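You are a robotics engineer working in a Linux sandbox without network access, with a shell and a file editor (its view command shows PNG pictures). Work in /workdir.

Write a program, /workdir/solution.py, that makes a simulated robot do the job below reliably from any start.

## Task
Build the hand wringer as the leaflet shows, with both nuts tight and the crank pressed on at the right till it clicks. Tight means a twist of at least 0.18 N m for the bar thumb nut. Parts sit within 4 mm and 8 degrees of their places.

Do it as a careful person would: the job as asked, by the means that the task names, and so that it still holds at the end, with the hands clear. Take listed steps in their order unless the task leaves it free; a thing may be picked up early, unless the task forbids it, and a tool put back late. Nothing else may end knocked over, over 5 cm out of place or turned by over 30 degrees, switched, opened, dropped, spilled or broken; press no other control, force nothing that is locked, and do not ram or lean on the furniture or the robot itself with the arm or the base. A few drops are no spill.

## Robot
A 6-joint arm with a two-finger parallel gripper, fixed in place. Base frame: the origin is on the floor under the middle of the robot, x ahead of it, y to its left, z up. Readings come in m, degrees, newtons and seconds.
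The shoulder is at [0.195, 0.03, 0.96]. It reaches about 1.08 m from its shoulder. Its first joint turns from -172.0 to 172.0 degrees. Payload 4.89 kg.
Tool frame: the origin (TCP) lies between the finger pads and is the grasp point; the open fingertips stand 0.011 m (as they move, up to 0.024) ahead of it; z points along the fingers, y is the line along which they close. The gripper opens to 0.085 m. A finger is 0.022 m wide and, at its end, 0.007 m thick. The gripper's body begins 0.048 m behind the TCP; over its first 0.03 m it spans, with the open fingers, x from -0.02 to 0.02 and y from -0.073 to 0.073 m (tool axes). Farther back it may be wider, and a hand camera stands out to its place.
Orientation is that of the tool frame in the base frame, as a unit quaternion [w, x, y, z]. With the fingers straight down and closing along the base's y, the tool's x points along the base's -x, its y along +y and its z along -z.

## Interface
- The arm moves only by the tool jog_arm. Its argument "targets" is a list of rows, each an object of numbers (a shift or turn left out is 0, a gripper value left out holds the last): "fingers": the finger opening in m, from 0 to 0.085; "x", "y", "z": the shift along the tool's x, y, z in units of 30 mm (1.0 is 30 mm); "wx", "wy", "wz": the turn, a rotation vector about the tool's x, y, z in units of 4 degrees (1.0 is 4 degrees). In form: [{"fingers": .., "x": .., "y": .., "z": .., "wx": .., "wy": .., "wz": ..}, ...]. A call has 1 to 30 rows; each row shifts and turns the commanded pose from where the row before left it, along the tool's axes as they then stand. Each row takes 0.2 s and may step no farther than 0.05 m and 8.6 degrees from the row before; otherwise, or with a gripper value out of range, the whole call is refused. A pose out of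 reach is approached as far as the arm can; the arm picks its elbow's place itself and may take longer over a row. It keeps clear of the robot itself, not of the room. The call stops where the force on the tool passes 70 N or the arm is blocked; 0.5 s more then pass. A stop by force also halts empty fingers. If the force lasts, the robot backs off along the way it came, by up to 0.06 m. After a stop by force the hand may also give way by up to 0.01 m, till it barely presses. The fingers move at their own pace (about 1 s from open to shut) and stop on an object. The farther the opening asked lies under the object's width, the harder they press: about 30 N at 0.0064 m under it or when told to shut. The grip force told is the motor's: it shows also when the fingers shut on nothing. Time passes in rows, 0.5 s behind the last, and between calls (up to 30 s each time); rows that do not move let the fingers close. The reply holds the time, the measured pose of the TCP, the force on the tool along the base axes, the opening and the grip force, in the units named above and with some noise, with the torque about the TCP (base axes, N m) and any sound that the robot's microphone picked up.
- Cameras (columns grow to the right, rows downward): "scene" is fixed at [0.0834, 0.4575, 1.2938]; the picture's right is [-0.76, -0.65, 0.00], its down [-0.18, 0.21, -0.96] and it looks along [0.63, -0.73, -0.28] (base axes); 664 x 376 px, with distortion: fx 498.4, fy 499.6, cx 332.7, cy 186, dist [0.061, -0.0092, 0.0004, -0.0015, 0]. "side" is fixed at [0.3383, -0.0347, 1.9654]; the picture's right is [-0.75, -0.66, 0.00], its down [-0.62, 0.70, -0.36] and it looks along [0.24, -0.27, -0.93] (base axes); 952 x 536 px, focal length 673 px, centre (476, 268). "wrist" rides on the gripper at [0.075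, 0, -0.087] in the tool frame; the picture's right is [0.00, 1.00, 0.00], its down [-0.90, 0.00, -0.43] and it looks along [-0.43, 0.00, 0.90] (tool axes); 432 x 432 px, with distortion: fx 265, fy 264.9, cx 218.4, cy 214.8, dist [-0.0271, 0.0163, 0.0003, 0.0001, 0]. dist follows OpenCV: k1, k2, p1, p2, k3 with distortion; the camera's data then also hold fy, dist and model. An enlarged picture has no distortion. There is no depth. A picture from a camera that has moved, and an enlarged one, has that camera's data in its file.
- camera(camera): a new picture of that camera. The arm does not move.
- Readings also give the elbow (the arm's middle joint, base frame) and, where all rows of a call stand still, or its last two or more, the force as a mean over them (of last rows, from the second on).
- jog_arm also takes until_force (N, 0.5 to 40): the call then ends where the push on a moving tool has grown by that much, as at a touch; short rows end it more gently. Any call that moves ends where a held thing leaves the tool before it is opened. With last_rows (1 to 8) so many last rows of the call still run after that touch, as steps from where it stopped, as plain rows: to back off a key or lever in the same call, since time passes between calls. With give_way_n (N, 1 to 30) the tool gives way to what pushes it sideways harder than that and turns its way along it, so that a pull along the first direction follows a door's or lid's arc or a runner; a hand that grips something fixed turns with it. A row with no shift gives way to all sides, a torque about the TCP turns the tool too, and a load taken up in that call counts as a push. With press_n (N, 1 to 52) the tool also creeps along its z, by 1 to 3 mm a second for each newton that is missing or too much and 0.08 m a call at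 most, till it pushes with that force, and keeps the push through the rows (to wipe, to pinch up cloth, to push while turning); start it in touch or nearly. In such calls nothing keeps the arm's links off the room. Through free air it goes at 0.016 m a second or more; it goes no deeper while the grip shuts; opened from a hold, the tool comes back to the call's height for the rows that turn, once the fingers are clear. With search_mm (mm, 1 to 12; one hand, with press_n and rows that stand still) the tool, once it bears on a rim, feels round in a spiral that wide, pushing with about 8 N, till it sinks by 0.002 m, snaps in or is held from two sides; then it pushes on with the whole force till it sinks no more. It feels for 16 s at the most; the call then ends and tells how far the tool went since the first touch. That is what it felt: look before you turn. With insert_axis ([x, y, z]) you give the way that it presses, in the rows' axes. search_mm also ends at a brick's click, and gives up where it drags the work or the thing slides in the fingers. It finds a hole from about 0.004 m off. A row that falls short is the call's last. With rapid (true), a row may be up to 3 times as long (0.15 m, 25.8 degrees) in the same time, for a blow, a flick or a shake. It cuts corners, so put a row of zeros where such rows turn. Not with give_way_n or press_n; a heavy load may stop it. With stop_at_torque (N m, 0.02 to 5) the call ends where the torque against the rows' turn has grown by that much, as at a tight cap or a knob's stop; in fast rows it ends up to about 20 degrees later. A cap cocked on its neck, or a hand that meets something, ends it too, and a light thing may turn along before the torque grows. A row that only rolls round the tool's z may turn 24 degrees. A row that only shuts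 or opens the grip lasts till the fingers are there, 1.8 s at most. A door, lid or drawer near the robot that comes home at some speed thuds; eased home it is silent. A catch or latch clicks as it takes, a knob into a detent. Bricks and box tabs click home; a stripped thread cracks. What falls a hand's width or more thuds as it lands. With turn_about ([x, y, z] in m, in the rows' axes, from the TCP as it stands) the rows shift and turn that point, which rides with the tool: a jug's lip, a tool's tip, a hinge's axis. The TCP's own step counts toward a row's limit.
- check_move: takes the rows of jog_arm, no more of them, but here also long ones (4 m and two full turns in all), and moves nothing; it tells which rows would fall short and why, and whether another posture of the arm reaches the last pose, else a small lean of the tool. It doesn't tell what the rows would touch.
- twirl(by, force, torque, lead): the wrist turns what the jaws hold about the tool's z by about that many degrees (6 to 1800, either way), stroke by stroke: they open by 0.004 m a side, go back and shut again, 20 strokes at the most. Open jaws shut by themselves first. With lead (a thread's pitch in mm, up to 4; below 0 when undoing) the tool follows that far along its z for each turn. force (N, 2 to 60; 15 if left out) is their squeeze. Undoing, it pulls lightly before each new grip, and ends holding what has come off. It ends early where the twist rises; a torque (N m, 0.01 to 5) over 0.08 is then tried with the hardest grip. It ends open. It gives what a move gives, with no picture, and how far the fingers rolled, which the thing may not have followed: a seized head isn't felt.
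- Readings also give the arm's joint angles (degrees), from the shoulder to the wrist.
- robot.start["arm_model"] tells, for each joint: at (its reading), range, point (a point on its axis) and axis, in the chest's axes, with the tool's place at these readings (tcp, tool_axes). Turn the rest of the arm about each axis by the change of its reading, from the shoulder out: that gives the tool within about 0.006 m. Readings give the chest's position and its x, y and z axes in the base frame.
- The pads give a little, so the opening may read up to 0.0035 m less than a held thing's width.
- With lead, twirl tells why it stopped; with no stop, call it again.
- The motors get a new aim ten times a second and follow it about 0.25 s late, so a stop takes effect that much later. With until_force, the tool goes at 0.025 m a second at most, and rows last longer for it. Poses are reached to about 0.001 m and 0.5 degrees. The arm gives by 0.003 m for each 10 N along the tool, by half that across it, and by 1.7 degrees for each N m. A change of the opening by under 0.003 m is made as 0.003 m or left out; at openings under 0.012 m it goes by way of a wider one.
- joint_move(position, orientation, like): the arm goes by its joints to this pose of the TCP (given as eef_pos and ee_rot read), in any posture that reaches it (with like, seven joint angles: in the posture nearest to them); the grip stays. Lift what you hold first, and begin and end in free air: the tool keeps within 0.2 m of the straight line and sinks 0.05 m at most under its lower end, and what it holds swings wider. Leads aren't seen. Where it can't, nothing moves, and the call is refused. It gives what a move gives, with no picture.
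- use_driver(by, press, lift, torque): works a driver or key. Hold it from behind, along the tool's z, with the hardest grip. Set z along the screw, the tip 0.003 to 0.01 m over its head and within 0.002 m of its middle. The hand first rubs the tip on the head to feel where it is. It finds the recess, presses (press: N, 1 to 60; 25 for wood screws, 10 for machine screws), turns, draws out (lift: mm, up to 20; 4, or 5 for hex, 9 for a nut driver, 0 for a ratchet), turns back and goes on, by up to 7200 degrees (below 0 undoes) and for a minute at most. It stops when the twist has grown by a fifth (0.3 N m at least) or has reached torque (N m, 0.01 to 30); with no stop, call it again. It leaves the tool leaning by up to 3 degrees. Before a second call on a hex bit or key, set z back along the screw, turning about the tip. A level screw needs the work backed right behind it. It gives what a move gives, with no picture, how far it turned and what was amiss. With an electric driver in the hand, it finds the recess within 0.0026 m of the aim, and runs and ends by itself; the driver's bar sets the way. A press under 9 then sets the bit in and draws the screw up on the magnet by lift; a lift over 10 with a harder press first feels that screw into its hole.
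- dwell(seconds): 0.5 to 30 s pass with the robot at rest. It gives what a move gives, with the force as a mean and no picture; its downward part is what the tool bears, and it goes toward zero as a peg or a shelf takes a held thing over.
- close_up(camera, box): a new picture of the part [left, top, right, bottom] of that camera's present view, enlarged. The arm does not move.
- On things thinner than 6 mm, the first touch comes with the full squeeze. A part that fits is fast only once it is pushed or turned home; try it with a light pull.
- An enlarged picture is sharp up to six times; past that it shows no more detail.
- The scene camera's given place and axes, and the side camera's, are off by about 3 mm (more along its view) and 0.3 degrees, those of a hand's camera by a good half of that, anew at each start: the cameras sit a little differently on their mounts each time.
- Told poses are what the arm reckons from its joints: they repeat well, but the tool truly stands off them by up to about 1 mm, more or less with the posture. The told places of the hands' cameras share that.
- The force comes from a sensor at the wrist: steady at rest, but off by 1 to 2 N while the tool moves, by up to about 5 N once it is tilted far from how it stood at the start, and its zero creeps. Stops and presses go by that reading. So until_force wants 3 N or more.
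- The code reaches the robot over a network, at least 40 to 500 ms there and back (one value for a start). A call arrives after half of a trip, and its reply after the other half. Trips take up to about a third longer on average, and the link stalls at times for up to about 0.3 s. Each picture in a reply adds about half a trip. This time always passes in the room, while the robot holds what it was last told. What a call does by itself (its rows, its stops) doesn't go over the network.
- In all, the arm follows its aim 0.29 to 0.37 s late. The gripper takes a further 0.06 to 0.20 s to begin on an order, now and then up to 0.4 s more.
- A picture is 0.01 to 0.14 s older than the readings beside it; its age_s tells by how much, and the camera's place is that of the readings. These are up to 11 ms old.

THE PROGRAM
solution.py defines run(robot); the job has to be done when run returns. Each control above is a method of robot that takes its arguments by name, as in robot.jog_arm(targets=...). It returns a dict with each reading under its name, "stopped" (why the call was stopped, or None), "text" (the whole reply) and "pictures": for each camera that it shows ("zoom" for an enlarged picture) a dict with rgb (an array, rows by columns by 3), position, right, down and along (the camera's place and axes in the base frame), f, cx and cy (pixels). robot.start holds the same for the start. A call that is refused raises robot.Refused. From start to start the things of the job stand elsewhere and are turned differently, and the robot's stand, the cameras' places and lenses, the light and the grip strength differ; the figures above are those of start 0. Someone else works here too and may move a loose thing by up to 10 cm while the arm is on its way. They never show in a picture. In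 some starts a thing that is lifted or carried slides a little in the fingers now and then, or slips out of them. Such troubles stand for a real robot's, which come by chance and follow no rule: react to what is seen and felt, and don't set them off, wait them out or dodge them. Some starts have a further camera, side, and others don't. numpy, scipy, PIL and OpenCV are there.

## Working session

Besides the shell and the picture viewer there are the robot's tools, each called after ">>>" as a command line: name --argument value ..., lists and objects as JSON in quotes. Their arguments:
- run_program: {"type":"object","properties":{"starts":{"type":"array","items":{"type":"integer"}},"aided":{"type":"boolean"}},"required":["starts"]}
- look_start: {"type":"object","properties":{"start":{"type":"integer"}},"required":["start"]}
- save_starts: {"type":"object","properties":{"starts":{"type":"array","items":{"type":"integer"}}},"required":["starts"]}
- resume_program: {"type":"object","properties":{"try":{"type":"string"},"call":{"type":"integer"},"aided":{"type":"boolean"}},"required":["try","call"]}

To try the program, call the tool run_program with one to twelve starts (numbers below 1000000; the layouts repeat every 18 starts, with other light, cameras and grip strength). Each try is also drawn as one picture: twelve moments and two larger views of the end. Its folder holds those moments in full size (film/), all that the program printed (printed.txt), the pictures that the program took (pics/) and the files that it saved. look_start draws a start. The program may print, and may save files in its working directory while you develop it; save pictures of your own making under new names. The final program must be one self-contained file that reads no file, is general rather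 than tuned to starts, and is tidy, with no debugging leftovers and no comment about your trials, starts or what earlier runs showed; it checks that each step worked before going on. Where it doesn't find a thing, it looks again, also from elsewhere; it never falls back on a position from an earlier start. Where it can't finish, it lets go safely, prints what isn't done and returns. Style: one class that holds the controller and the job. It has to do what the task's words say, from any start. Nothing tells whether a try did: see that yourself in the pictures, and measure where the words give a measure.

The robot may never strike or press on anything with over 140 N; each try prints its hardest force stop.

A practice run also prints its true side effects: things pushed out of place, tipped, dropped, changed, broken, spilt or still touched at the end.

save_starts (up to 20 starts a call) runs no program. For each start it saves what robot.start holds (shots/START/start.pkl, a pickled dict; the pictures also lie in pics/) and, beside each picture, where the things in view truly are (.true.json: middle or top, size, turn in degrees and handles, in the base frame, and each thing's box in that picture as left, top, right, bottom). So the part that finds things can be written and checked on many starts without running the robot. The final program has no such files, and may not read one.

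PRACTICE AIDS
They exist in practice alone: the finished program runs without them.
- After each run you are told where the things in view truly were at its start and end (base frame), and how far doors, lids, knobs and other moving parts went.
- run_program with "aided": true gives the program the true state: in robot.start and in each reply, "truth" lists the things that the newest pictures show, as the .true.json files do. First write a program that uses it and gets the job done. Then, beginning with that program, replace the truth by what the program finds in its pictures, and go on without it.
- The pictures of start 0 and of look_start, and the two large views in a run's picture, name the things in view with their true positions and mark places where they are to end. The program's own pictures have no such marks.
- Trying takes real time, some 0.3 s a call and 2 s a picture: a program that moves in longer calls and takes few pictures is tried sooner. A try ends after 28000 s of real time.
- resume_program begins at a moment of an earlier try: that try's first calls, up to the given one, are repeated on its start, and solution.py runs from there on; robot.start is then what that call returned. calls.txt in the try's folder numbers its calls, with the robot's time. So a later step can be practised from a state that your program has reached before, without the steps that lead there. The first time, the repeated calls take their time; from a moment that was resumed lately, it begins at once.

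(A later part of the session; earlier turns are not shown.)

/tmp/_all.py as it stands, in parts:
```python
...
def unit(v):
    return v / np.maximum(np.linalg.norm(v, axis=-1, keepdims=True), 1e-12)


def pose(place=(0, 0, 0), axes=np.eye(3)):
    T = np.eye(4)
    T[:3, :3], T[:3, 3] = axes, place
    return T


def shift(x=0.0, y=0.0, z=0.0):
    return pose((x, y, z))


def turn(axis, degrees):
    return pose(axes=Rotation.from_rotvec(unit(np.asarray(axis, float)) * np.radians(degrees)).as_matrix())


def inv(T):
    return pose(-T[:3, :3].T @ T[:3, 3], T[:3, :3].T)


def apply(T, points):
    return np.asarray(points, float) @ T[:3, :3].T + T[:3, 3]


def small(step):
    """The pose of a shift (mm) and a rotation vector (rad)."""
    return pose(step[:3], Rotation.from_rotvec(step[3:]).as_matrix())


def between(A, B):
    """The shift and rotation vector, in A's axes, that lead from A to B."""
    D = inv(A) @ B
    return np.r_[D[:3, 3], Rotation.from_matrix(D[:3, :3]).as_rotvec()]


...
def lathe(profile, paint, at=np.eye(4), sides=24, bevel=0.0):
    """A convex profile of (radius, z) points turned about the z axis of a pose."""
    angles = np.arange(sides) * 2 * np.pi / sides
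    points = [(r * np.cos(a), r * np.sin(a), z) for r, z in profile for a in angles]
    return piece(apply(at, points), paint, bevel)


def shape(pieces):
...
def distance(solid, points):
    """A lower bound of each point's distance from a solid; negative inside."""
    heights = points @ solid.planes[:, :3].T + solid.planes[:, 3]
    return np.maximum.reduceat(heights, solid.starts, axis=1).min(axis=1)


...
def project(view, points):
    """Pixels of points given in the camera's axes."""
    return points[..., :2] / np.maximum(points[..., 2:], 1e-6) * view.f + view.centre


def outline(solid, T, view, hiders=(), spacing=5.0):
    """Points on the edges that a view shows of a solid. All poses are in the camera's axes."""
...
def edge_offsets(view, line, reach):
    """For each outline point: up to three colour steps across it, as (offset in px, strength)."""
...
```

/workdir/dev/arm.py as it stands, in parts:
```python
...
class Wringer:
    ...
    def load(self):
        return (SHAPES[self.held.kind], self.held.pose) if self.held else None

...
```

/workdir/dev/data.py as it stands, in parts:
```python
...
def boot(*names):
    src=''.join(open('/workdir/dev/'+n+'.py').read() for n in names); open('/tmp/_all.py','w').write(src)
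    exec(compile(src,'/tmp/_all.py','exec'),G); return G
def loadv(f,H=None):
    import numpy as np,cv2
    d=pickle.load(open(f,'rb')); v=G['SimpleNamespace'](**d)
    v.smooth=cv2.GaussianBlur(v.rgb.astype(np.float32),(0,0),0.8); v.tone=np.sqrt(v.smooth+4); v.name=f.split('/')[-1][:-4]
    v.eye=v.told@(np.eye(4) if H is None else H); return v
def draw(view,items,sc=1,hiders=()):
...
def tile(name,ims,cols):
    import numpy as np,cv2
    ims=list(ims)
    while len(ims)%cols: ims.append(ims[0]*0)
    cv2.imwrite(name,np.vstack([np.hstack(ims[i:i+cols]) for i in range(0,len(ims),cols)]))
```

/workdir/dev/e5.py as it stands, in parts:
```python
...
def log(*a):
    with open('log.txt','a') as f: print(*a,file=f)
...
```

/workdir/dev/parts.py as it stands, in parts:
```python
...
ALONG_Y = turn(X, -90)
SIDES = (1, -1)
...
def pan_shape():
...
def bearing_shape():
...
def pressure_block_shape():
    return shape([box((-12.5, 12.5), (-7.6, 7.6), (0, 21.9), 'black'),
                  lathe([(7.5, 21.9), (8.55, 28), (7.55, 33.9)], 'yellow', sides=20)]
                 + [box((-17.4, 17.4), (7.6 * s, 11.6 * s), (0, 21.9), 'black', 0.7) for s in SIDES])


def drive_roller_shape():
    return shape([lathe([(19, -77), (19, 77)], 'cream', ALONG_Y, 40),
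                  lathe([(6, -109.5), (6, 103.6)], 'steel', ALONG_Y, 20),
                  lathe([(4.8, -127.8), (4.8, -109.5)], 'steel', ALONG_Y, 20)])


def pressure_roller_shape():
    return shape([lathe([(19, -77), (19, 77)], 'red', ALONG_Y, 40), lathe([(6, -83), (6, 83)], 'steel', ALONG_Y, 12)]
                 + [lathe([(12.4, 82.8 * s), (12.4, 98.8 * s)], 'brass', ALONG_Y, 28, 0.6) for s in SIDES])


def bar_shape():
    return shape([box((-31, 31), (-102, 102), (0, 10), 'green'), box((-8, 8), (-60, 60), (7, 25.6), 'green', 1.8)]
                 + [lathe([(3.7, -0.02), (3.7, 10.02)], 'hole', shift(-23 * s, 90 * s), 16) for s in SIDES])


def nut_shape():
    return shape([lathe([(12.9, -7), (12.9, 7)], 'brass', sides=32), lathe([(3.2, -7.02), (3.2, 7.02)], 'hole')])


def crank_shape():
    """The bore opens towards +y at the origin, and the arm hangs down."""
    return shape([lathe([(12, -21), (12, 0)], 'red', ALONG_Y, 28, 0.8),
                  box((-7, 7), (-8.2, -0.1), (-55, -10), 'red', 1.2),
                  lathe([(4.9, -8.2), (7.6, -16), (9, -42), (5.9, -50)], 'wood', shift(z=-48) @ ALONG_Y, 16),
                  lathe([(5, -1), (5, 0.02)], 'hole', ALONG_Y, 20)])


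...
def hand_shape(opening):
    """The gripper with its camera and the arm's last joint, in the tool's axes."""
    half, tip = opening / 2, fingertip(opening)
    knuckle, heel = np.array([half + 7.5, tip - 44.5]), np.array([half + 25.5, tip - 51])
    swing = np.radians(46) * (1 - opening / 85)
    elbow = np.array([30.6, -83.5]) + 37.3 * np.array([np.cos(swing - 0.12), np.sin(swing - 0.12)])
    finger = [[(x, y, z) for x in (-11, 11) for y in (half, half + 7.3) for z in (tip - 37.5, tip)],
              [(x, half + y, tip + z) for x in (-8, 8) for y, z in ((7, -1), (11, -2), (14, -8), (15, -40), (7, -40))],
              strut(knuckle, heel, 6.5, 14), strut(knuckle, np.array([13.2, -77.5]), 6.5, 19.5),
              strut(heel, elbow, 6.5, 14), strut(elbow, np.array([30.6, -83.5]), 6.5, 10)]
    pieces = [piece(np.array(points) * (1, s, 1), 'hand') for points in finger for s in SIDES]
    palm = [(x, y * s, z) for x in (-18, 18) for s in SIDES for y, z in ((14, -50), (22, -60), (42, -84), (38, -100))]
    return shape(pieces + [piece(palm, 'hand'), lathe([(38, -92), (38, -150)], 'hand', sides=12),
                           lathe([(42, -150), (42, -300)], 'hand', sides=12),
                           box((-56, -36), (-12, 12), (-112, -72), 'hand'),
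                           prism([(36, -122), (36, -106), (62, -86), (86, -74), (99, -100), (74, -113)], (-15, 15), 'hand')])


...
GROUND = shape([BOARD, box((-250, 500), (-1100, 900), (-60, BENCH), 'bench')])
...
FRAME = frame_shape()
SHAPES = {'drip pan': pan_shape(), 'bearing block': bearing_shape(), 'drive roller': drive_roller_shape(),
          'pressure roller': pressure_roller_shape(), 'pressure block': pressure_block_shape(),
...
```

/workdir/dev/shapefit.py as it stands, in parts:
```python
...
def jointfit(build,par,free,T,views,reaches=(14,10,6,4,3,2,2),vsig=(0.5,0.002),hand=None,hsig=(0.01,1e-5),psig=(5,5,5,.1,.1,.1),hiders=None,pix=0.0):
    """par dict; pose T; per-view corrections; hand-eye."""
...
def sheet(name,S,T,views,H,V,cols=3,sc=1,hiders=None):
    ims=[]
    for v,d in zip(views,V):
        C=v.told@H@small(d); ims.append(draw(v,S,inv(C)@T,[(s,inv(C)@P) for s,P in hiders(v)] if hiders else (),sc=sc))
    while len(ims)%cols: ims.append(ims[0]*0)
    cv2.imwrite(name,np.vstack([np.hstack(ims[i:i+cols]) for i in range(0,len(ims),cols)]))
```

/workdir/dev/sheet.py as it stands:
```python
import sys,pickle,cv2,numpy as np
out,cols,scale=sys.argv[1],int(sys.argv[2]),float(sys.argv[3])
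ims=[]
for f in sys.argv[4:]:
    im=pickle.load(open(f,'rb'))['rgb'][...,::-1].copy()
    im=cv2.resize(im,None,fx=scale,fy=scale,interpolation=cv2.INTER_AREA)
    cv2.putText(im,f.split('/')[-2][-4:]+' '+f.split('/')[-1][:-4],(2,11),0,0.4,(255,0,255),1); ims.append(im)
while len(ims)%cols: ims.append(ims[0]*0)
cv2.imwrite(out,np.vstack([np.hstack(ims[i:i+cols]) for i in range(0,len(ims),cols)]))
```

View /workdir/my/a.png

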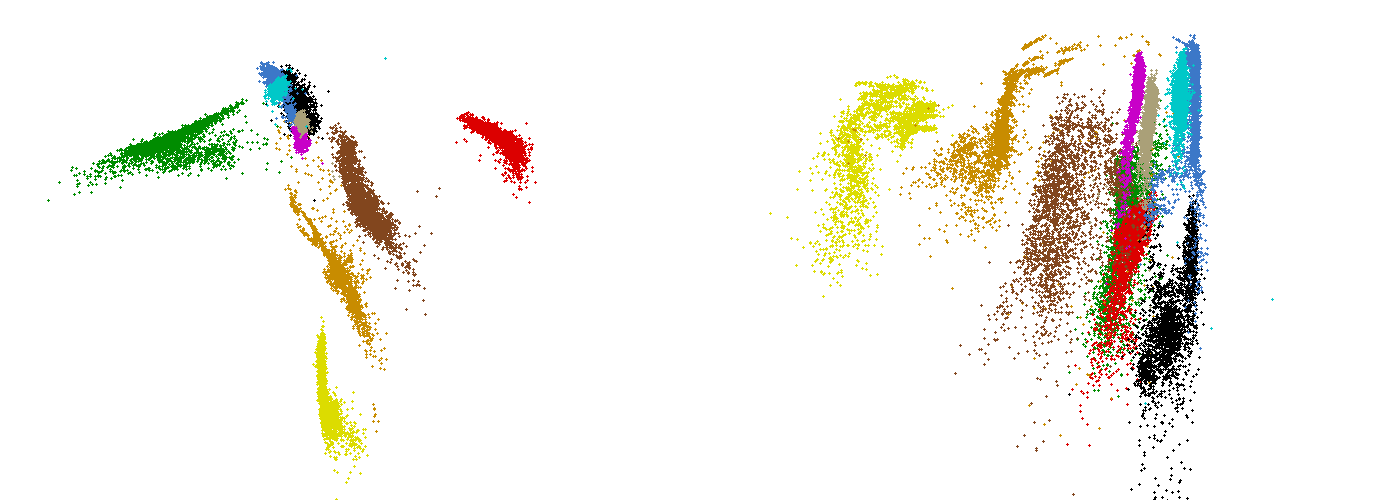

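```bash
cd /workdir/dev; export OMP_NUM_THREADS=1
cat > vision.py <<'E'


# ---------------------------------------------------------------- finding shapes in pictures

# Each paint from shade to highlight as log(red / green), log(blue / green) and log(green), all relative
# to the work board's colour, and how widely it scatters.
PAINTS = {'board': (0.016, [(0.03, -0.05, -1.0), (0.0, -0.01, -0.3), (0.0, 0.01, 0.3)]),
          'bench': (0.02, [(-0.06, 0.07, -0.7), (-0.085, 0.105, 0.0), (-0.09, 0.115, 0.4)]),
          'cream': (0.018, [(0.0, -0.11, -0.5), (0.0, -0.055, 0.1), (0.0, -0.035, 0.45)]),
          'steel': (0.025, [(-0.04, 0.05, -0.65), (-0.08, 0.15, -0.4), (-0.1, 0.168, 0.5)]),
          'black': (0.05, [(0.0, 0.02, -2.6), (-0.01, 0.06, -1.4), (-0.04, 0.13, -0.75)]),
          'green': (0.08, [(-0.3, -0.1, -1.7), (-0.55, -0.13, -0.9), (-0.27, -0.01, -0.2)]),
          'red': (0.09, [(0.7, -0.15, -1.7), (0.74, -0.07, -0.8), (0.5, 0.0, -0.3)]),
          'wood': (0.05, [(0.33, -0.45, -1.5), (0.23, -0.34, -0.4), (0.16, -0.1, -0.1)]),
          'brass': (0.06, [(0.22, -0.72, -0.8), (0.1, -0.52, 0.25), (0.0, -0.27, 0.48)]),
          'yellow': (0.1, [(0.12, -1.08, -1.0), (0.1, -1.05, -0.1), (0.07, -0.8, 0.25)])}


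def paint_maps(view, board_colour):
    """For each paint a map from -1 (surely not) to 1 (surely so), at half the picture's size if it is enlarged."""
    view.shrink = 1 if view.f < 400 else 2
    small_picture = cv2.resize(view.smooth, tuple(view.size // view.shrink), interpolation=cv2.INTER_AREA)
    r, g, b = np.moveaxis(np.log((small_picture + 6) / (np.float32(board_colour) + 6)), 2, 0)
    metric = np.float32([1, 1, 0.15])
    colours = np.stack([r - g, b - g, g], axis=2) * metric
    fits = []
    for scatter, nodes in PAINTS.values():
        nodes = np.float32(nodes) * metric
        nearest = np.inf
        for a, b in zip(nodes, nodes[1:]):
            off = colours - a
            off -= np.clip(off @ (b - a) / ((b - a) @ (b - a)), 0, 1)[..., None] * (b - a)
            nearest = np.minimum(nearest, np.einsum('ijk,ijk->ij', off, off))
        fits.append(-4 * np.log1p(nearest / np.float32(6 * scatter ** 2)) - np.float32(1.5 * np.log(scatter)))
    second, best = np.sort(fits + [np.full_like(g, -1.5)], axis=0)[-2:]
    view.paints = {name: np.clip((fit - np.where(fit == best, second, best)) / 2 + 0.2, -1, 1)
                   for name, fit in zip(PAINTS, fits)}


def silhouette(solid, T, view, size, corner=(0, 0), scale=1.0):
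    """A picture of which piece covers each pixel (-1: none), for a pose in the camera's axes."""
    picture = np.full(size, -1, np.int16)
    placed = [apply(T, p.corners) for p in solid.pieces]
    for i in np.argsort([-np.linalg.norm(points.mean(axis=0)) for points in placed]):
        points = placed[i][placed[i][:, 2] > 8]
        if solid.paints[i] != 'hole' and len(points) > 2:
            pixels = (project(view, points) + 0.5 - corner) * scale - 0.5
            cv2.fillConvexPoly(picture, cv2.convexHull(np.int32(np.round(pixels * 16))), int(i), shift=4)
    return picture


def explain(view, solid, T):
    """Takes a known solid out of a view's evidence: its colours prove nothing, and it may hide anything."""
    view.hiders.append((solid, T))
    covered = silhouette(solid, inv(view.eye) @ T, view, view.paints['board'].shape, scale=1 / view.shrink) >= 0
    covered = cv2.dilate(np.uint8(covered), np.ones((5, 5), np.uint8)) > 0
    own = set(solid.paints) | ({'black', 'steel'} if 'hand' in solid.paints else set())
    view.paints = {name: np.where(covered, 0 if name in own else np.maximum(proof, 0), proof).astype(np.float32)
                   for name, proof in view.paints.items()}


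def colour_matcher(solid, views, middle, shifts):
    """A function that slides an orientation over places round `middle`: best pose, its score, share in sight."""
    paints = sorted(set(solid.paints) - {'hole'})
    cell = max(1.0, solid.radius / 40)
    patches = []
    for view in views:
        into = inv(view.eye)
        seen = apply(into, middle)
        scale = np.linalg.norm(seen) / view.f / cell * (seen[2] / np.linalg.norm(seen)) ** 2
        moves = (project(view, apply(into, middle + shifts)) - project(view, seen)) * scale
        half, play = int(1.25 * solid.radius / cell) + 6, int(np.abs(moves).max()) + 2
        corner = project(view, seen) - half / scale
        k = scale * view.shrink
        warp = np.c_[k * np.eye(2), play - corner * scale + k / 2 - 0.5]
        maps = [cv2.GaussianBlur(view.paints[paint], (0, 0), max(0.3, 0.4 / k)) for paint in paints]
        maps.append(np.max(maps + [0 * maps[0]], axis=0))
        patch = cv2.warpAffine(np.dstack(maps), warp, (2 * (half + play),) * 2)
        patches.append((view, into, patch, 2 * half, corner, scale, np.float32(moves + play)))
    channel = np.array([paints.index(p) if p in paints else -1 for p in solid.paints] + [-1])

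    def match(axes):
        T = pose(middle - axes @ solid.centre, axes)
        total, area = 0, 1e-6
        for view, into, patch, size, corner, scale, moves in patches:
            drawn = channel[silhouette(solid, into @ T, view, (size, size), corner, scale)]
            body = np.float32(drawn >= 0)
            template = np.dstack([np.float32(drawn == i) for i in range(len(paints))]
                                 + [0.7 * (body - cv2.dilate(body, np.ones((7, 7), np.uint8)))])
            scores = cv2.matchTemplate(patch, template, cv2.TM_CCORR)
            total = total + cv2.remap(scores, moves[None, :, 0], moves[None, :, 1], cv2.INTER_LINEAR)[0]
            area += body.sum()
        best = np.argmax(total)
        return SimpleNamespace(pose=pose(shifts[best]) @ T, score=total[best] * cell ** 2, colour=total[best] / area)
    return match


def grid(span, step, heights=(0,)):
    line = np.arange(-(span // step), span // step + 1) * step
    return np.array(list(product(line, line, heights)), float)


def differ(solid, A, B):
    """How far a solid at one pose sticks out of itself at another: nothing for a symmetry."""
    return max(distance(solid, apply(T, solid.hull)).max() for T in (inv(A) @ B, inv(B) @ A))


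def best_distinct(solid, fits, count, spread):
    kept = []
    for fit in sorted(fits, key=lambda f: -f.score):
        if all(differ(solid, fit.pose, other.pose) > spread for other in kept):
            kept.append(fit)
            if len(kept) == count:
                break
    return kept


def upright(up):
    """A turn that brings a direction to the top."""
    up = unit(np.asarray(up, float))
    return turn(np.cross(up, Z) if abs(up[2]) < 0.999 else X, np.degrees(np.arccos(up[2])))


def edge_terms(solid, T, view, reach):
    """The picture's edges near a solid's outline: offsets (mm), their weights, and how a move changes them."""
    into = inv(view.eye)
    line = outline(solid, into @ T, view, [(other, into @ place) for other, place in view.hiders])
    if len(line.points) < 3:
        return None
    seen = apply(into @ T, line.points)
    per_pixel = seen[:, 2] / view.f
    offsets, strength = edge_offsets(view, line, int(np.clip(reach / per_pixel.mean(), 2, 40)) + 1)
    agree = np.ones_like(strength)
    for paint in set(line.paint[line.free]) & set(PAINTS):
        rows = line.free & (line.paint == paint)
        sides = []
        for side in (-3.5, 3.5):
            at = line.pixels[rows, None] + (offsets[rows] + side)[..., None] * line.normals[rows, None]
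            at = np.float32((at + 0.5) / view.shrink - 0.5)
            sides.append(cv2.remap(view.paints[paint], at[..., 0], at[..., 1], cv2.INTER_LINEAR))
        agree[rows] = 0.3 + 0.7 * np.clip(sides[0] - sides[1], 0, 2)
    slope = np.c_[line.normals, -(line.normals * seen[:, :2]).sum(axis=1) / seen[:, 2]]
    own = slope @ (into @ T)[:3, :3]
    return SimpleNamespace(
        offsets=offsets * per_pixel[:, None], weights=np.clip((strength - 0.1) / 0.5, 0, 1) * agree,
        trust=line.weight, free=line.free, per_pixel=per_pixel,
        slopes=np.c_[own, np.cross(line.points - solid.centre, own), -slope, -np.cross(seen, slope)])


def refine(solid, T, views, reaches, slack=(8, 8, 8, 25, 25, 25), camera_slack=(0, 0)):
    """Moves a pose, by about `slack` (mm, degrees; own axes), till the solid's edges lie on the pictures' edges.

    With `camera_slack` the camera's seat on the hand is fitted too, and the views' eyes are moved to match.
    """
    start, camera = T, np.eye(4)
    middle = pose(solid.centre)
    spread = np.r_[slack[:3], np.radians(slack[3:]), [camera_slack[0]] * 3, [np.radians(camera_slack[1])] * 3] + 1e-6
    for reach in reaches:
        terms = [t for t in (edge_terms(solid, T, view, reach) for view in views) if t]
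        if not terms:
            return SimpleNamespace(pose=T, camera=camera, edges=0.0, count=0, spread=spread[:6])
        offsets, weights, trust, slopes, per_pixel = (np.concatenate([getattr(t, name) for t in terms])
                                                      for name in ('offsets', 'weights', 'trust', 'slopes', 'per_pixel'))
        moved = np.r_[between(start @ middle, T @ middle), between(np.eye(4), camera)]
        step = np.zeros(12)
        for share in (0.7, 0.5, 0.4, 0.3, 0.3):
            width = np.maximum(share * reach, 0.6 * per_pixel)[:, None]
            near = weights / (1 + ((offsets - (slopes @ step)[:, None]) / width) ** 2) ** 2
            pick = np.arange(len(near)), near.argmax(axis=1)
            weight = near[pick] * trust / (3 * width[:, 0]) ** 2
            normal = slopes.T @ (slopes * weight[:, None]) + np.diag(spread ** -2.0)
            step = np.linalg.solve(normal, slopes.T @ (weight * offsets[pick]) - moved / spread ** 2)
        T = T @ middle @ small(step[:6]) @ inv(middle)
        if any(camera_slack):
            camera = camera @ small(step[6:])
            for view in views:
                view.eye = view.eye @ small(step[6:])
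    miss = (offsets - (slopes @ step)[:, None]) / np.maximum(0.35, 1.3 * per_pixel)[:, None]
    hits = (np.minimum(weights * 2, 1) / (1 + miss ** 4)).max(axis=1)
    return SimpleNamespace(pose=T, camera=camera, edges=hits @ trust / trust.sum(), count=len(hits),
                           spread=np.sqrt(np.diag(np.linalg.inv(normal)))[:6])


def rough_fit(kind, views, point, span, ground, heights=(0,)):
    """The likeliest poses of a part that lies on the ground near a point."""
    solid = KINDS[kind].solid
    fits = []
    for up, turns in KINDS[kind].rests:
        base = upright(up)
        depth = apply(base, solid.centre)[2] - apply(base, solid.hull)[:, 2].min()
        match = colour_matcher(solid, views, np.r_[point[:2], ground + depth],
                               grid(span, max(1.5, solid.radius / 40), heights))
        step = 20 if solid.radius < 50 else 7.5
        fits += [match((turn(Z, yaw) @ base)[:3, :3]) for yaw in np.arange(0, turns, step)]
    return best_distinct(solid, fits, 6, 3.0)


def fine_fit(kind, views, fits):
    """Tilts and turns rough poses for the best colours, then takes the one whose edges also fit best."""
    solid = KINDS[kind].solid
    middle = apply(fits[0].pose, solid.centre)
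    match = colour_matcher(solid, views, middle, grid(7.5, 1.5, np.arange(-4, 5) * 1.5))
    fits = [match(fit.pose[:3, :3]) for fit in fits]
    for angle in (22, 14, 8) if solid.radius < 50 else (10, 5, 2.5):
        tries = [match((turn(axis * sign, angle) @ fit.pose)[:3, :3]) for fit in fits if fit.score > 0.5 * fits[0].score
                 for axis in (X, Y, Z, X + Y, X - Y) for sign in SIDES]
        fits = best_distinct(solid, fits + tries, 5, 3.5) or fits
    results = []
    for fit in fits:
        if fit is fits[0] or fit.score > 0.75 * fits[0].score:
            result = refine(solid, fit.pose, views, (4, 3, 2, 1.3, 0.8))
            tint = colour_matcher(solid, views, apply(result.pose, solid.centre), grid(0, 1))(result.pose[:3, :3])
            result.colour, result.score = tint.colour, tint.score / abs(fits[0].score) + result.edges
            results.append(result)
    return max(results, key=lambda r: r.score)
E
python - <<'E'
s=open('/workdir/dev/parts.py').read()
s=s.replace("""                  lathe([(6, -109.5), (6, 103.6)], 'steel', ALONG_Y, 20),
""","""                  lathe([(6, 77), (6, 103.6)], 'steel', ALONG_Y, 20),
                  lathe([(6, -109.5), (6, -77)], 'steel', ALONG_Y, 20),
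""")
s=s.replace("""'red', ALONG_Y, 40), lathe([(6, -83), (6, 83)], 'steel', ALONG_Y, 12)]
""","""'red', ALONG_Y, 40)]
                 + [lathe([(6, 77 * s), (6, 83 * s)], 'steel', ALONG_Y, 12) for s in SIDES]
""")
s=s[:s.index("SHAPES = {")]+'''

def kind(solid, paint, count, *rests):
    """A kind of part: its main paint, its number in the kit, and how it can lie (side up, degrees of yaw)."""
    return SimpleNamespace(solid=solid, paint=paint, count=count, rests=rests)


BLOCK_RESTS = (Z, 180), (-Z, 180), (X, 360), (Y, 360)
KINDS = {'pressure roller': kind(pressure_roller_shape(), 'red', 1, (Z, 180)),
         'drive roller': kind(drive_roller_shape(), 'cream', 1, (Z, 360)),
         'top bar': kind(bar_shape(), 'green', 1, (Z, 180)),
         'drip pan': kind(pan_shape(), 'steel', 1, (Z, 180)),
         'crank': kind(crank_shape(), 'red', 1, (X, 360), (-X, 360), (-Y, 360), ((0, 1, -0.6), 360)),
         'pressure block': kind(pressure_block_shape(), 'black', 2, *BLOCK_RESTS),
         'bearing block': kind(bearing_shape(), 'wood', 2, *BLOCK_RESTS),
         'thumb nut': kind(nut_shape(), 'brass', 2, (Z, 1), (X, 180))}
SHAPES = {name: KINDS[name].solid for name in KINDS}
'''
open('/workdir/dev/parts.py','w').write(s)
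E
cat > v1.py <<'E'
from data import *
globals().update(boot('geo','parts','vision'))
cal=pickle.load(open('calib.pkl','rb'))
BOARDS={'1':(149.6,142.9,117.5),'20':(163.2,146.4,123.5),'22':(150.3,148,136.9),'28':(155.3,146.6,125.2),'30':(135.2,128.9,114.6),'32':(158.1,147,124.3),'35':(176,162.3,141.9)}
def prep(f,frame=True):
    run=os.path.dirname(os.path.abspath(f)); F,H=cal[run]; v=loadv(f,H); paint_maps(v,BOARDS[run.split('start')[-1]]); v.hiders=[]
    explain(v,hand_shape(85),v.tool)
    if frame: explain(v,FRAME,F)
    return v
cols=dict(green=(0,140,0),red=(0,0,220),yellow=(0,220,220),brass=(0,140,240),wood=(30,70,130),black=(0,0,0),steel=(200,120,60),cream=(200,0,200),board=(170,200,210),bench=(230,230,180))
def lab(v):
    P=np.array([v.paints[k] for k in cols]); im=np.array(list(cols.values()),np.uint8)[P.argmax(0)]; im[P.max(0)<=0]=255
    return cv2.resize(im,(432,432),interpolation=cv2.INTER_NEAREST)
if __name__=='__main__':
    ims=[]
    for f in sys.argv[1:]:
        t=time.time(); v=prep(f); print(round(time.time()-t,2),end=' '); ims.append(cv2.resize(lab(v),None,fx=.54,fy=.54,interpolation=cv2.INTER_AREA))
    tile('../my/a.png',ims,6)
E
python v1.py ../runs/006_start1/{over0,over1,over2,p05_2,p06_1,p08_0}.pkl ../runs/007_start{20,22,28,30,32,35}/over0.pkl  ../runs/007_start30/p0{1_1,3_1,4_1,5_1,7_1,9_1}.pkl
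```

```text
0.13 0.1 0.1 0.03 0.03 0.02 0.1 0.09 0.09 0.09 0.09 0.09 0.03 0.03 0.02 0.02 0.02 0.02 
```

View /workdir/my/a.png

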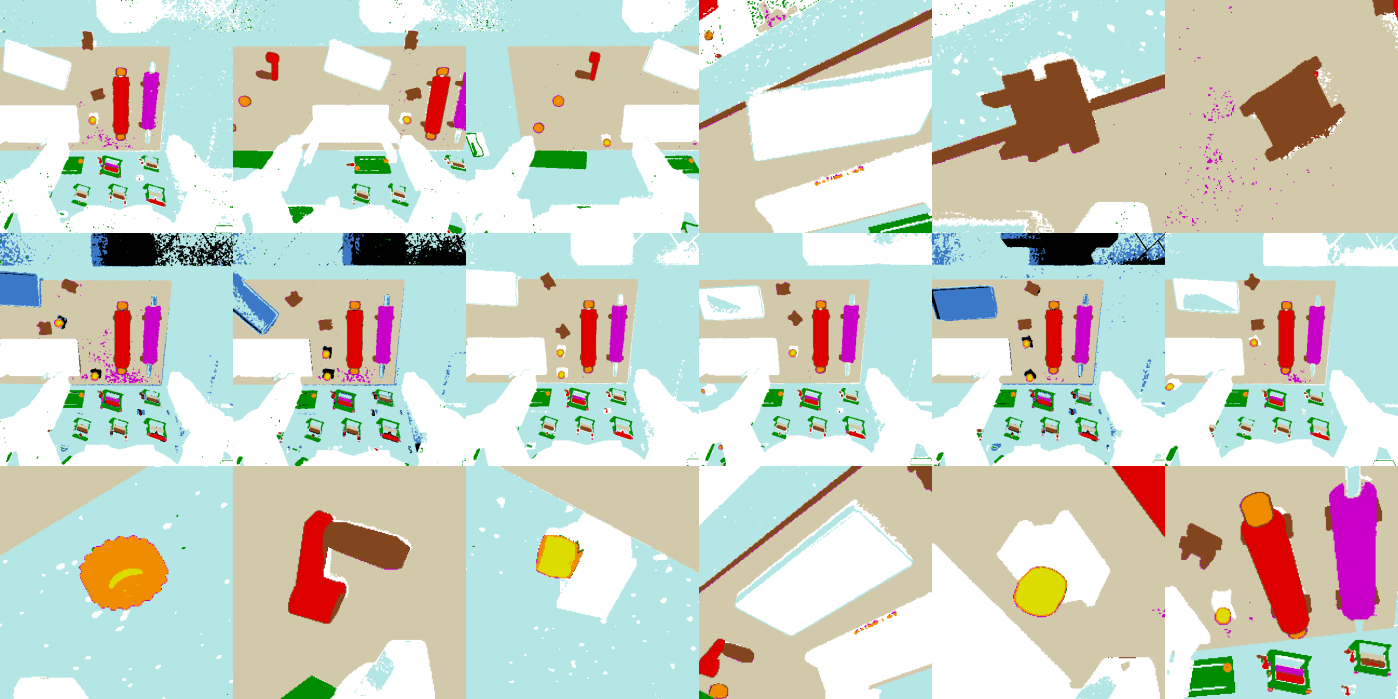

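```bash
cd /workdir/dev; export OMP_NUM_THREADS=1; sed -i "s/(74, -113)\], (-15, 15), 'hand')/(74, -113)], (-15, 15), 'housing')/" parts.py; sed -i "s/if solid.paints\[i\] != 'hole' and len(points) > 2:/if solid.paints[i] not in ('hole', 'housing') and len(points) > 2:/" vision.py
cat > v2.py <<'E'
from v1 import *
res={}
runs=[r for r in cal if r.split('start')[-1] in sys.argv[2].split(',')]
for run in runs:
    F=cal[run][0]
    for i in range(11):
        fs=sorted(glob.glob(f'{run}/p{i:02d}_*.pkl'))
        if not fs: continue
        V=[prep(f) for f in fs]; k=V[0].kind; P=V[0].P
        if len(sys.argv)>3 and k not in sys.argv[3:]: continue
        t=time.time(); q=apply(inv(F),P); g=F[2,3]+(0 if -215<q[0]<95 and -430<q[1]<370 else -12)
        fits=rough_fit(k,V,P,12,g,(-8,-4,0,4,8)); t1=time.time()-t
        r=fine_fit(k,V,fits); s=SHAPES[k]
        c=apply(r.pose,s.centre); tr=V[0].truth
        low=distance(GROUND,apply(inv(F)@r.pose,s.dots)).min()
        up=r.pose[2,:3]
        print(f"{run[-2:]} {i:2d} {k:15s} {len(V)} t={t1:.1f},{time.time()-t:.1f} col={r.colour:.2f} edg={r.edges:.2f} d={np.round(c-1000*np.array(tr['centre']),1)} low={low:.1f} up={up.round(2)} tilt={tr['tilt']}",flush=True)
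        res[run,i]=(k,r.pose)
pickle.dump(res,open(sys.argv[1],'wb'))
E
python v2.py /tmp/r1.pkl 1 > /tmp/o1 & python v2.py /tmp/r2.pkl 30 > /tmp/o2; wait; cat /tmp/o1 /tmp/o2
```

```text
t1  0 thumb nut       3 t=0.0,0.7 col=0.63 edg=0.56 d=[0.4 0.4 1.3] low=-0.3 up=[ 0.03 -0.02  1.  ] tilt=0
t1  1 top bar         3 t=0.1,1.3 col=0.81 edg=0.69 d=[-0.2  0.5  2.4] low=0.0 up=[ 0. -0.  1.] tilt=0
t1  2 thumb nut       3 t=0.0,0.8 col=0.65 edg=0.43 d=[-0.3  0.7  2.3] low=-0.6 up=[-0.11  0.09  0.99] tilt=0
t1  3 crank           3 t=0.6,1.8 col=0.82 edg=0.85 d=[0.1 0.3 1.2] low=0.4 up=[ 1.   -0.03  0.08] tilt=88
t1  4 pressure block  3 t=0.3,1.5 col=0.71 edg=0.87 d=[0.1 0.3 1.5] low=0.3 up=[-0.  0.  1.] tilt=0
t1  5 drip pan        3 t=0.1,1.5 col=0.72 edg=0.77 d=[-1.   0.4  1. ] low=-0.3 up=[-0. -0.  1.] tilt=0
t1  6 bearing block   3 t=0.2,1.2 col=0.81 edg=0.84 d=[-1.   0.4  0.6] low=0.1 up=[0.5  0.03 0.87] tilt=30
t1  7 pressure block  3 t=0.3,1.6 col=0.64 edg=0.85 d=[-0.2  0.3  1.4] low=0.4 up=[-0. -0.  1.] tilt=0
t1  8 bearing block   3 t=0.2,1.2 col=0.86 edg=0.90 d=[-0.4  0.2  1.7] low=0.3 up=[-0. -0.  1.] tilt=0
t1  9 pressure roller 3 t=0.2,1.7 col=0.77 edg=0.82 d=[-1.   0.4  1. ] low=4.0 up=[-0.03 -0.    1.  ] tilt=90
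t1 10 drive roller    3 t=0.3,1.5 col=0.64 edg=0.81 d=[-0.5  0.2  1.3] low=4.3 up=[ 0.37 -0.    0.93] tilt=90
30  0 top bar         3 t=0.1,1.1 col=0.92 edg=0.80 d=[0.  0.1 0.5] low=-1.2 up=[0.01 0.   1.  ] tilt=0
30  1 thumb nut       3 t=0.0,0.7 col=0.63 edg=0.38 d=[-0.3  0.4 -1.1] low=-5.7 up=[-0.33  0.17  0.93] tilt=180
30  2 thumb nut       3 t=0.0,0.7 col=0.61 edg=0.47 d=[-0.   0.5 -0.1] low=-1.7 up=[-0.02  0.03  1.  ] tilt=0
30  3 crank           3 t=0.6,1.7 col=0.76 edg=0.65 d=[-0.1  0.  -0.1] low=-2.2 up=[ 1.   -0.05  0.05] tilt=88
30  4 pressure block  3 t=0.3,1.5 col=0.74 edg=0.77 d=[-0.2  0.9 -1. ] low=-0.5 up=[-0.01  1.    0.  ] tilt=90
30  5 drip pan        3 t=0.1,1.5 col=0.69 edg=0.73 d=[-1.  -0.5 -1.2] low=-2.0 up=[ 0. -0.  1.] tilt=0
30  6 bearing block   3 t=0.2,1.2 col=0.80 edg=0.61 d=[-0.7  0.6 -1.3] low=-1.8 up=[-0.   -0.01  1.  ] tilt=0
30  7 pressure block  3 t=0.3,1.6 col=0.65 edg=0.72 d=[-0.3 -0.2  1. ] low=1.5 up=[ 0.01 -0.    1.  ] tilt=0
30  8 bearing block   3 t=0.2,1.2 col=0.81 edg=0.66 d=[-0.9  0.1 -0.5] low=-1.2 up=[0.01 0.04 1.  ] tilt=0
30  9 pressure roller 3 t=0.3,2.0 col=0.77 edg=0.78 d=[-0.6 -0.   0.8] low=5.1 up=[ 0.01 -0.    1.  ] tilt=90
30 10 drive roller    3 t=0.3,1.6 col=0.66 edg=0.81 d=[-0.3 -0.3  0.2] low=4.9 up=[-0.09 -0.    1.  ] tilt=90
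```

```bash
cd /workdir/dev; export OMP_NUM_THREADS=1; cat > v3.py <<'E'
from v1 import *
res={}
for f in glob.glob('/tmp/r?.pkl'): res.update(pickle.load(open(f,'rb')))
ims=[]
for a in sys.argv[1:]:
    s,i=a.split(':'); run=[r for r in cal if r.endswith('start'+s)][0]; k,T=res[run,int(i)]
    for f in sorted(glob.glob(f'{run}/p{int(i):02d}_*.pkl')):
        v=prep(f); im=draw(v,[(SHAPES[k],T)]); c=project(v,apply(inv(v.eye)@T,SHAPES[k].centre)).astype(int).clip(115,317)
        ims.append(im[c[1]-115:c[1]+115,c[0]-115:c[0]+115] if SHAPES[k].radius<30 else cv2.resize(im,(230,230),interpolation=cv2.INTER_AREA))
tile('../my/a.png',ims,6)
E
python v3.py 1:0 1:2 30:1 30:2 30:6 30:8
```

```text
(no output)
```

View /workdir/my/a.png

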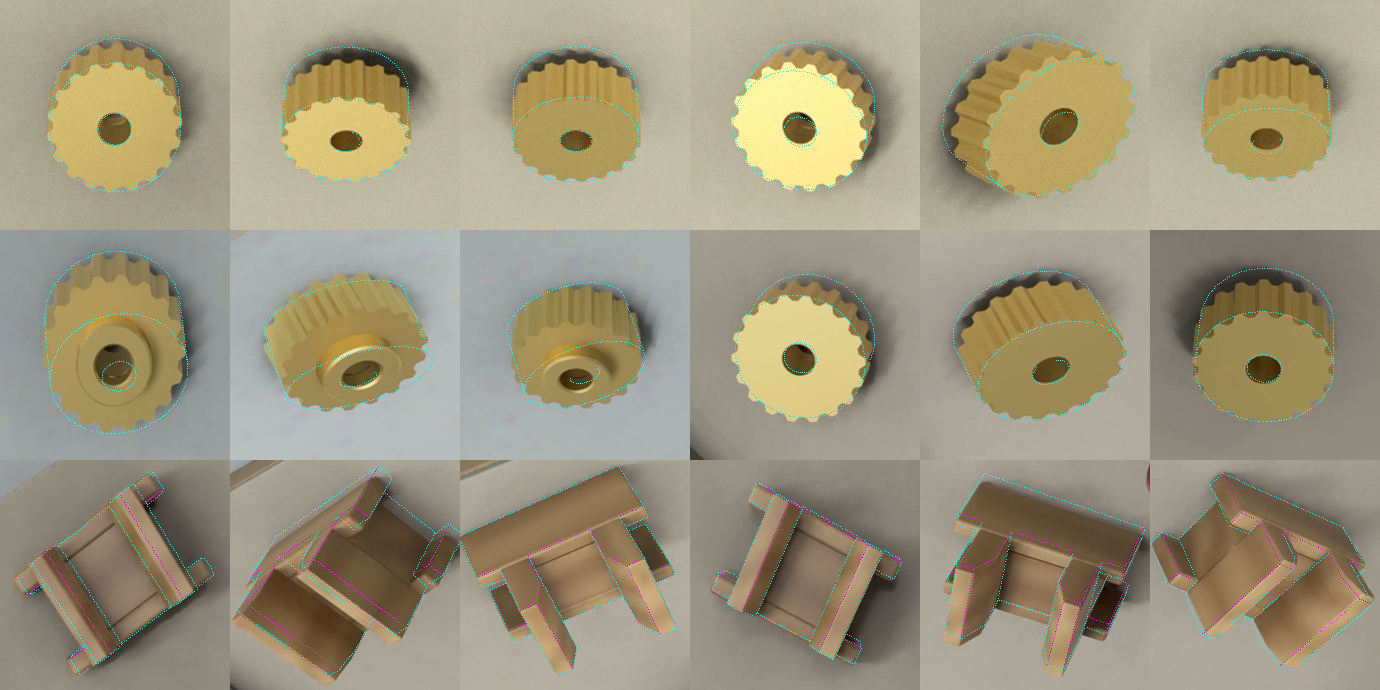

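```bash
cd /workdir/dev; export OMP_NUM_THREADS=1; python - <<'E'
import json,glob
for s in range(18):
    seen={}
    for f in glob.glob(f'/workdir/shots/{s}/**/*.true.json',recursive=True):
        t=json.load(open(f)); t=t['things'] if isinstance(t,dict) else t
        for x in t:
            if 'size' in x and x['name'] in('bar thumb nut','pressure block','bearing block','top bar','drip pan','wringer crank','drive roller'): seen[x['name'],tuple(x['centre'])]=x
    d=[x for x in seen.values() if x['name']=='drive roller'][0]['centre']
    print(s,(round(d[0]+.06,2),round(d[1]-.32,2)),len(seen),[(x['name'][-5:],x.get('tilt'),[round(c*1000) for c in x['centre']]) for x in seen.values() if x['name']!='drive roller' and (x.get('tilt') not in(0,88) or (x['name'][-3:]=='nut' and ((x['centre'][0]-.06)**2+x['centre'][1]**2)**.5>0.88))])
E
cat > f4.py <<'E'
from v1 import *
import shapefit
def build(p): return shape([lathe([(p['r'],p['zb']),(p['r'],7)],'brass',sides=32),lathe([(p['rc'],p['z0']),(p['rc'],p['zb'])],'brass',bevel=0.5),lathe([(p['rh'],p['z0']-.02),(p['rh'],7.02)],'hole')])
run='/workdir/runs/007_start30'; V=[prep(f) for f in sorted(glob.glob(run+'/p01_*.pkl'))]
for v in V: v.told=v.eye
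T=shift(738.7,-637.6,887)@turn(X,180)
par,T,H,D=shapefit.jointfit(build,dict(r=12.6,zb=-4,rc=6.8,z0=-7,rh=3.2),['r','zb','rc','z0','rh'],T,V,vsig=(0.7,0.002),psig=(3,3,3,.01,.01,.01))
shapefit.sheet('../my/a.png',build(par),T,V,H,D)
E
python f4.py
```

```text
0 (0.7, -0.3) 10 []
1 (0.65, -0.3) 10 [('block', 30, [423, -145, 901]), ('b nut', 0, [661, -665, 899])]
2 (0.55, -0.25) 10 [('p bar', 16, [524, -686, 904])]
3 (0.6, -0.25) 10 [('p bar', 9, [493, -686, 904])]
4 (0.55, -0.4) 10 [('b nut', 180, [677, -663, 887])]
5 (0.55, -0.25) 10 []
6 (0.55, -0.2) 10 []
7 (0.6, -0.25) 10 []
8 (0.5, -0.25) 10 [('p bar', 9, [410, -691, 903])]
9 (0.55, -0.3) 10 []
10 (0.6, -0.35) 10 [('b nut', 0, [662, -755, 899])]
11 (0.65, -0.25) 10 [('p bar', 7, [544, -695, 903])]
12 (0.6, -0.35) 10 [('block', 90, [719, -485, 892]), ('b nut', 180, [739, -638, 887])]
13 (0.55, -0.3) 10 [('crank', 87, [330, -538, 900])]
14 (0.5, -0.3) 10 []
15 (0.65, -0.25) 10 []
16 (0.55, -0.35) 10 [('b nut', 0, [666, -652, 887])]
17 (0.55, -0.3) 10 []
{'r': '13.16±0.06', 'zb': '-2.89±0.14', 'rc': '7.00±0.05', 'z0': '-6.36±0.15', 'rh': '3.39±0.06'}
pose [ 738.63 -637.77  887.68] [ 1.7998e+02  0.0000e+00 -3.0000e-02]
[('p01_0', 297, 0.69), ('p01_1', 284, 0.66), ('p01_2', 245, 0.62)]
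```

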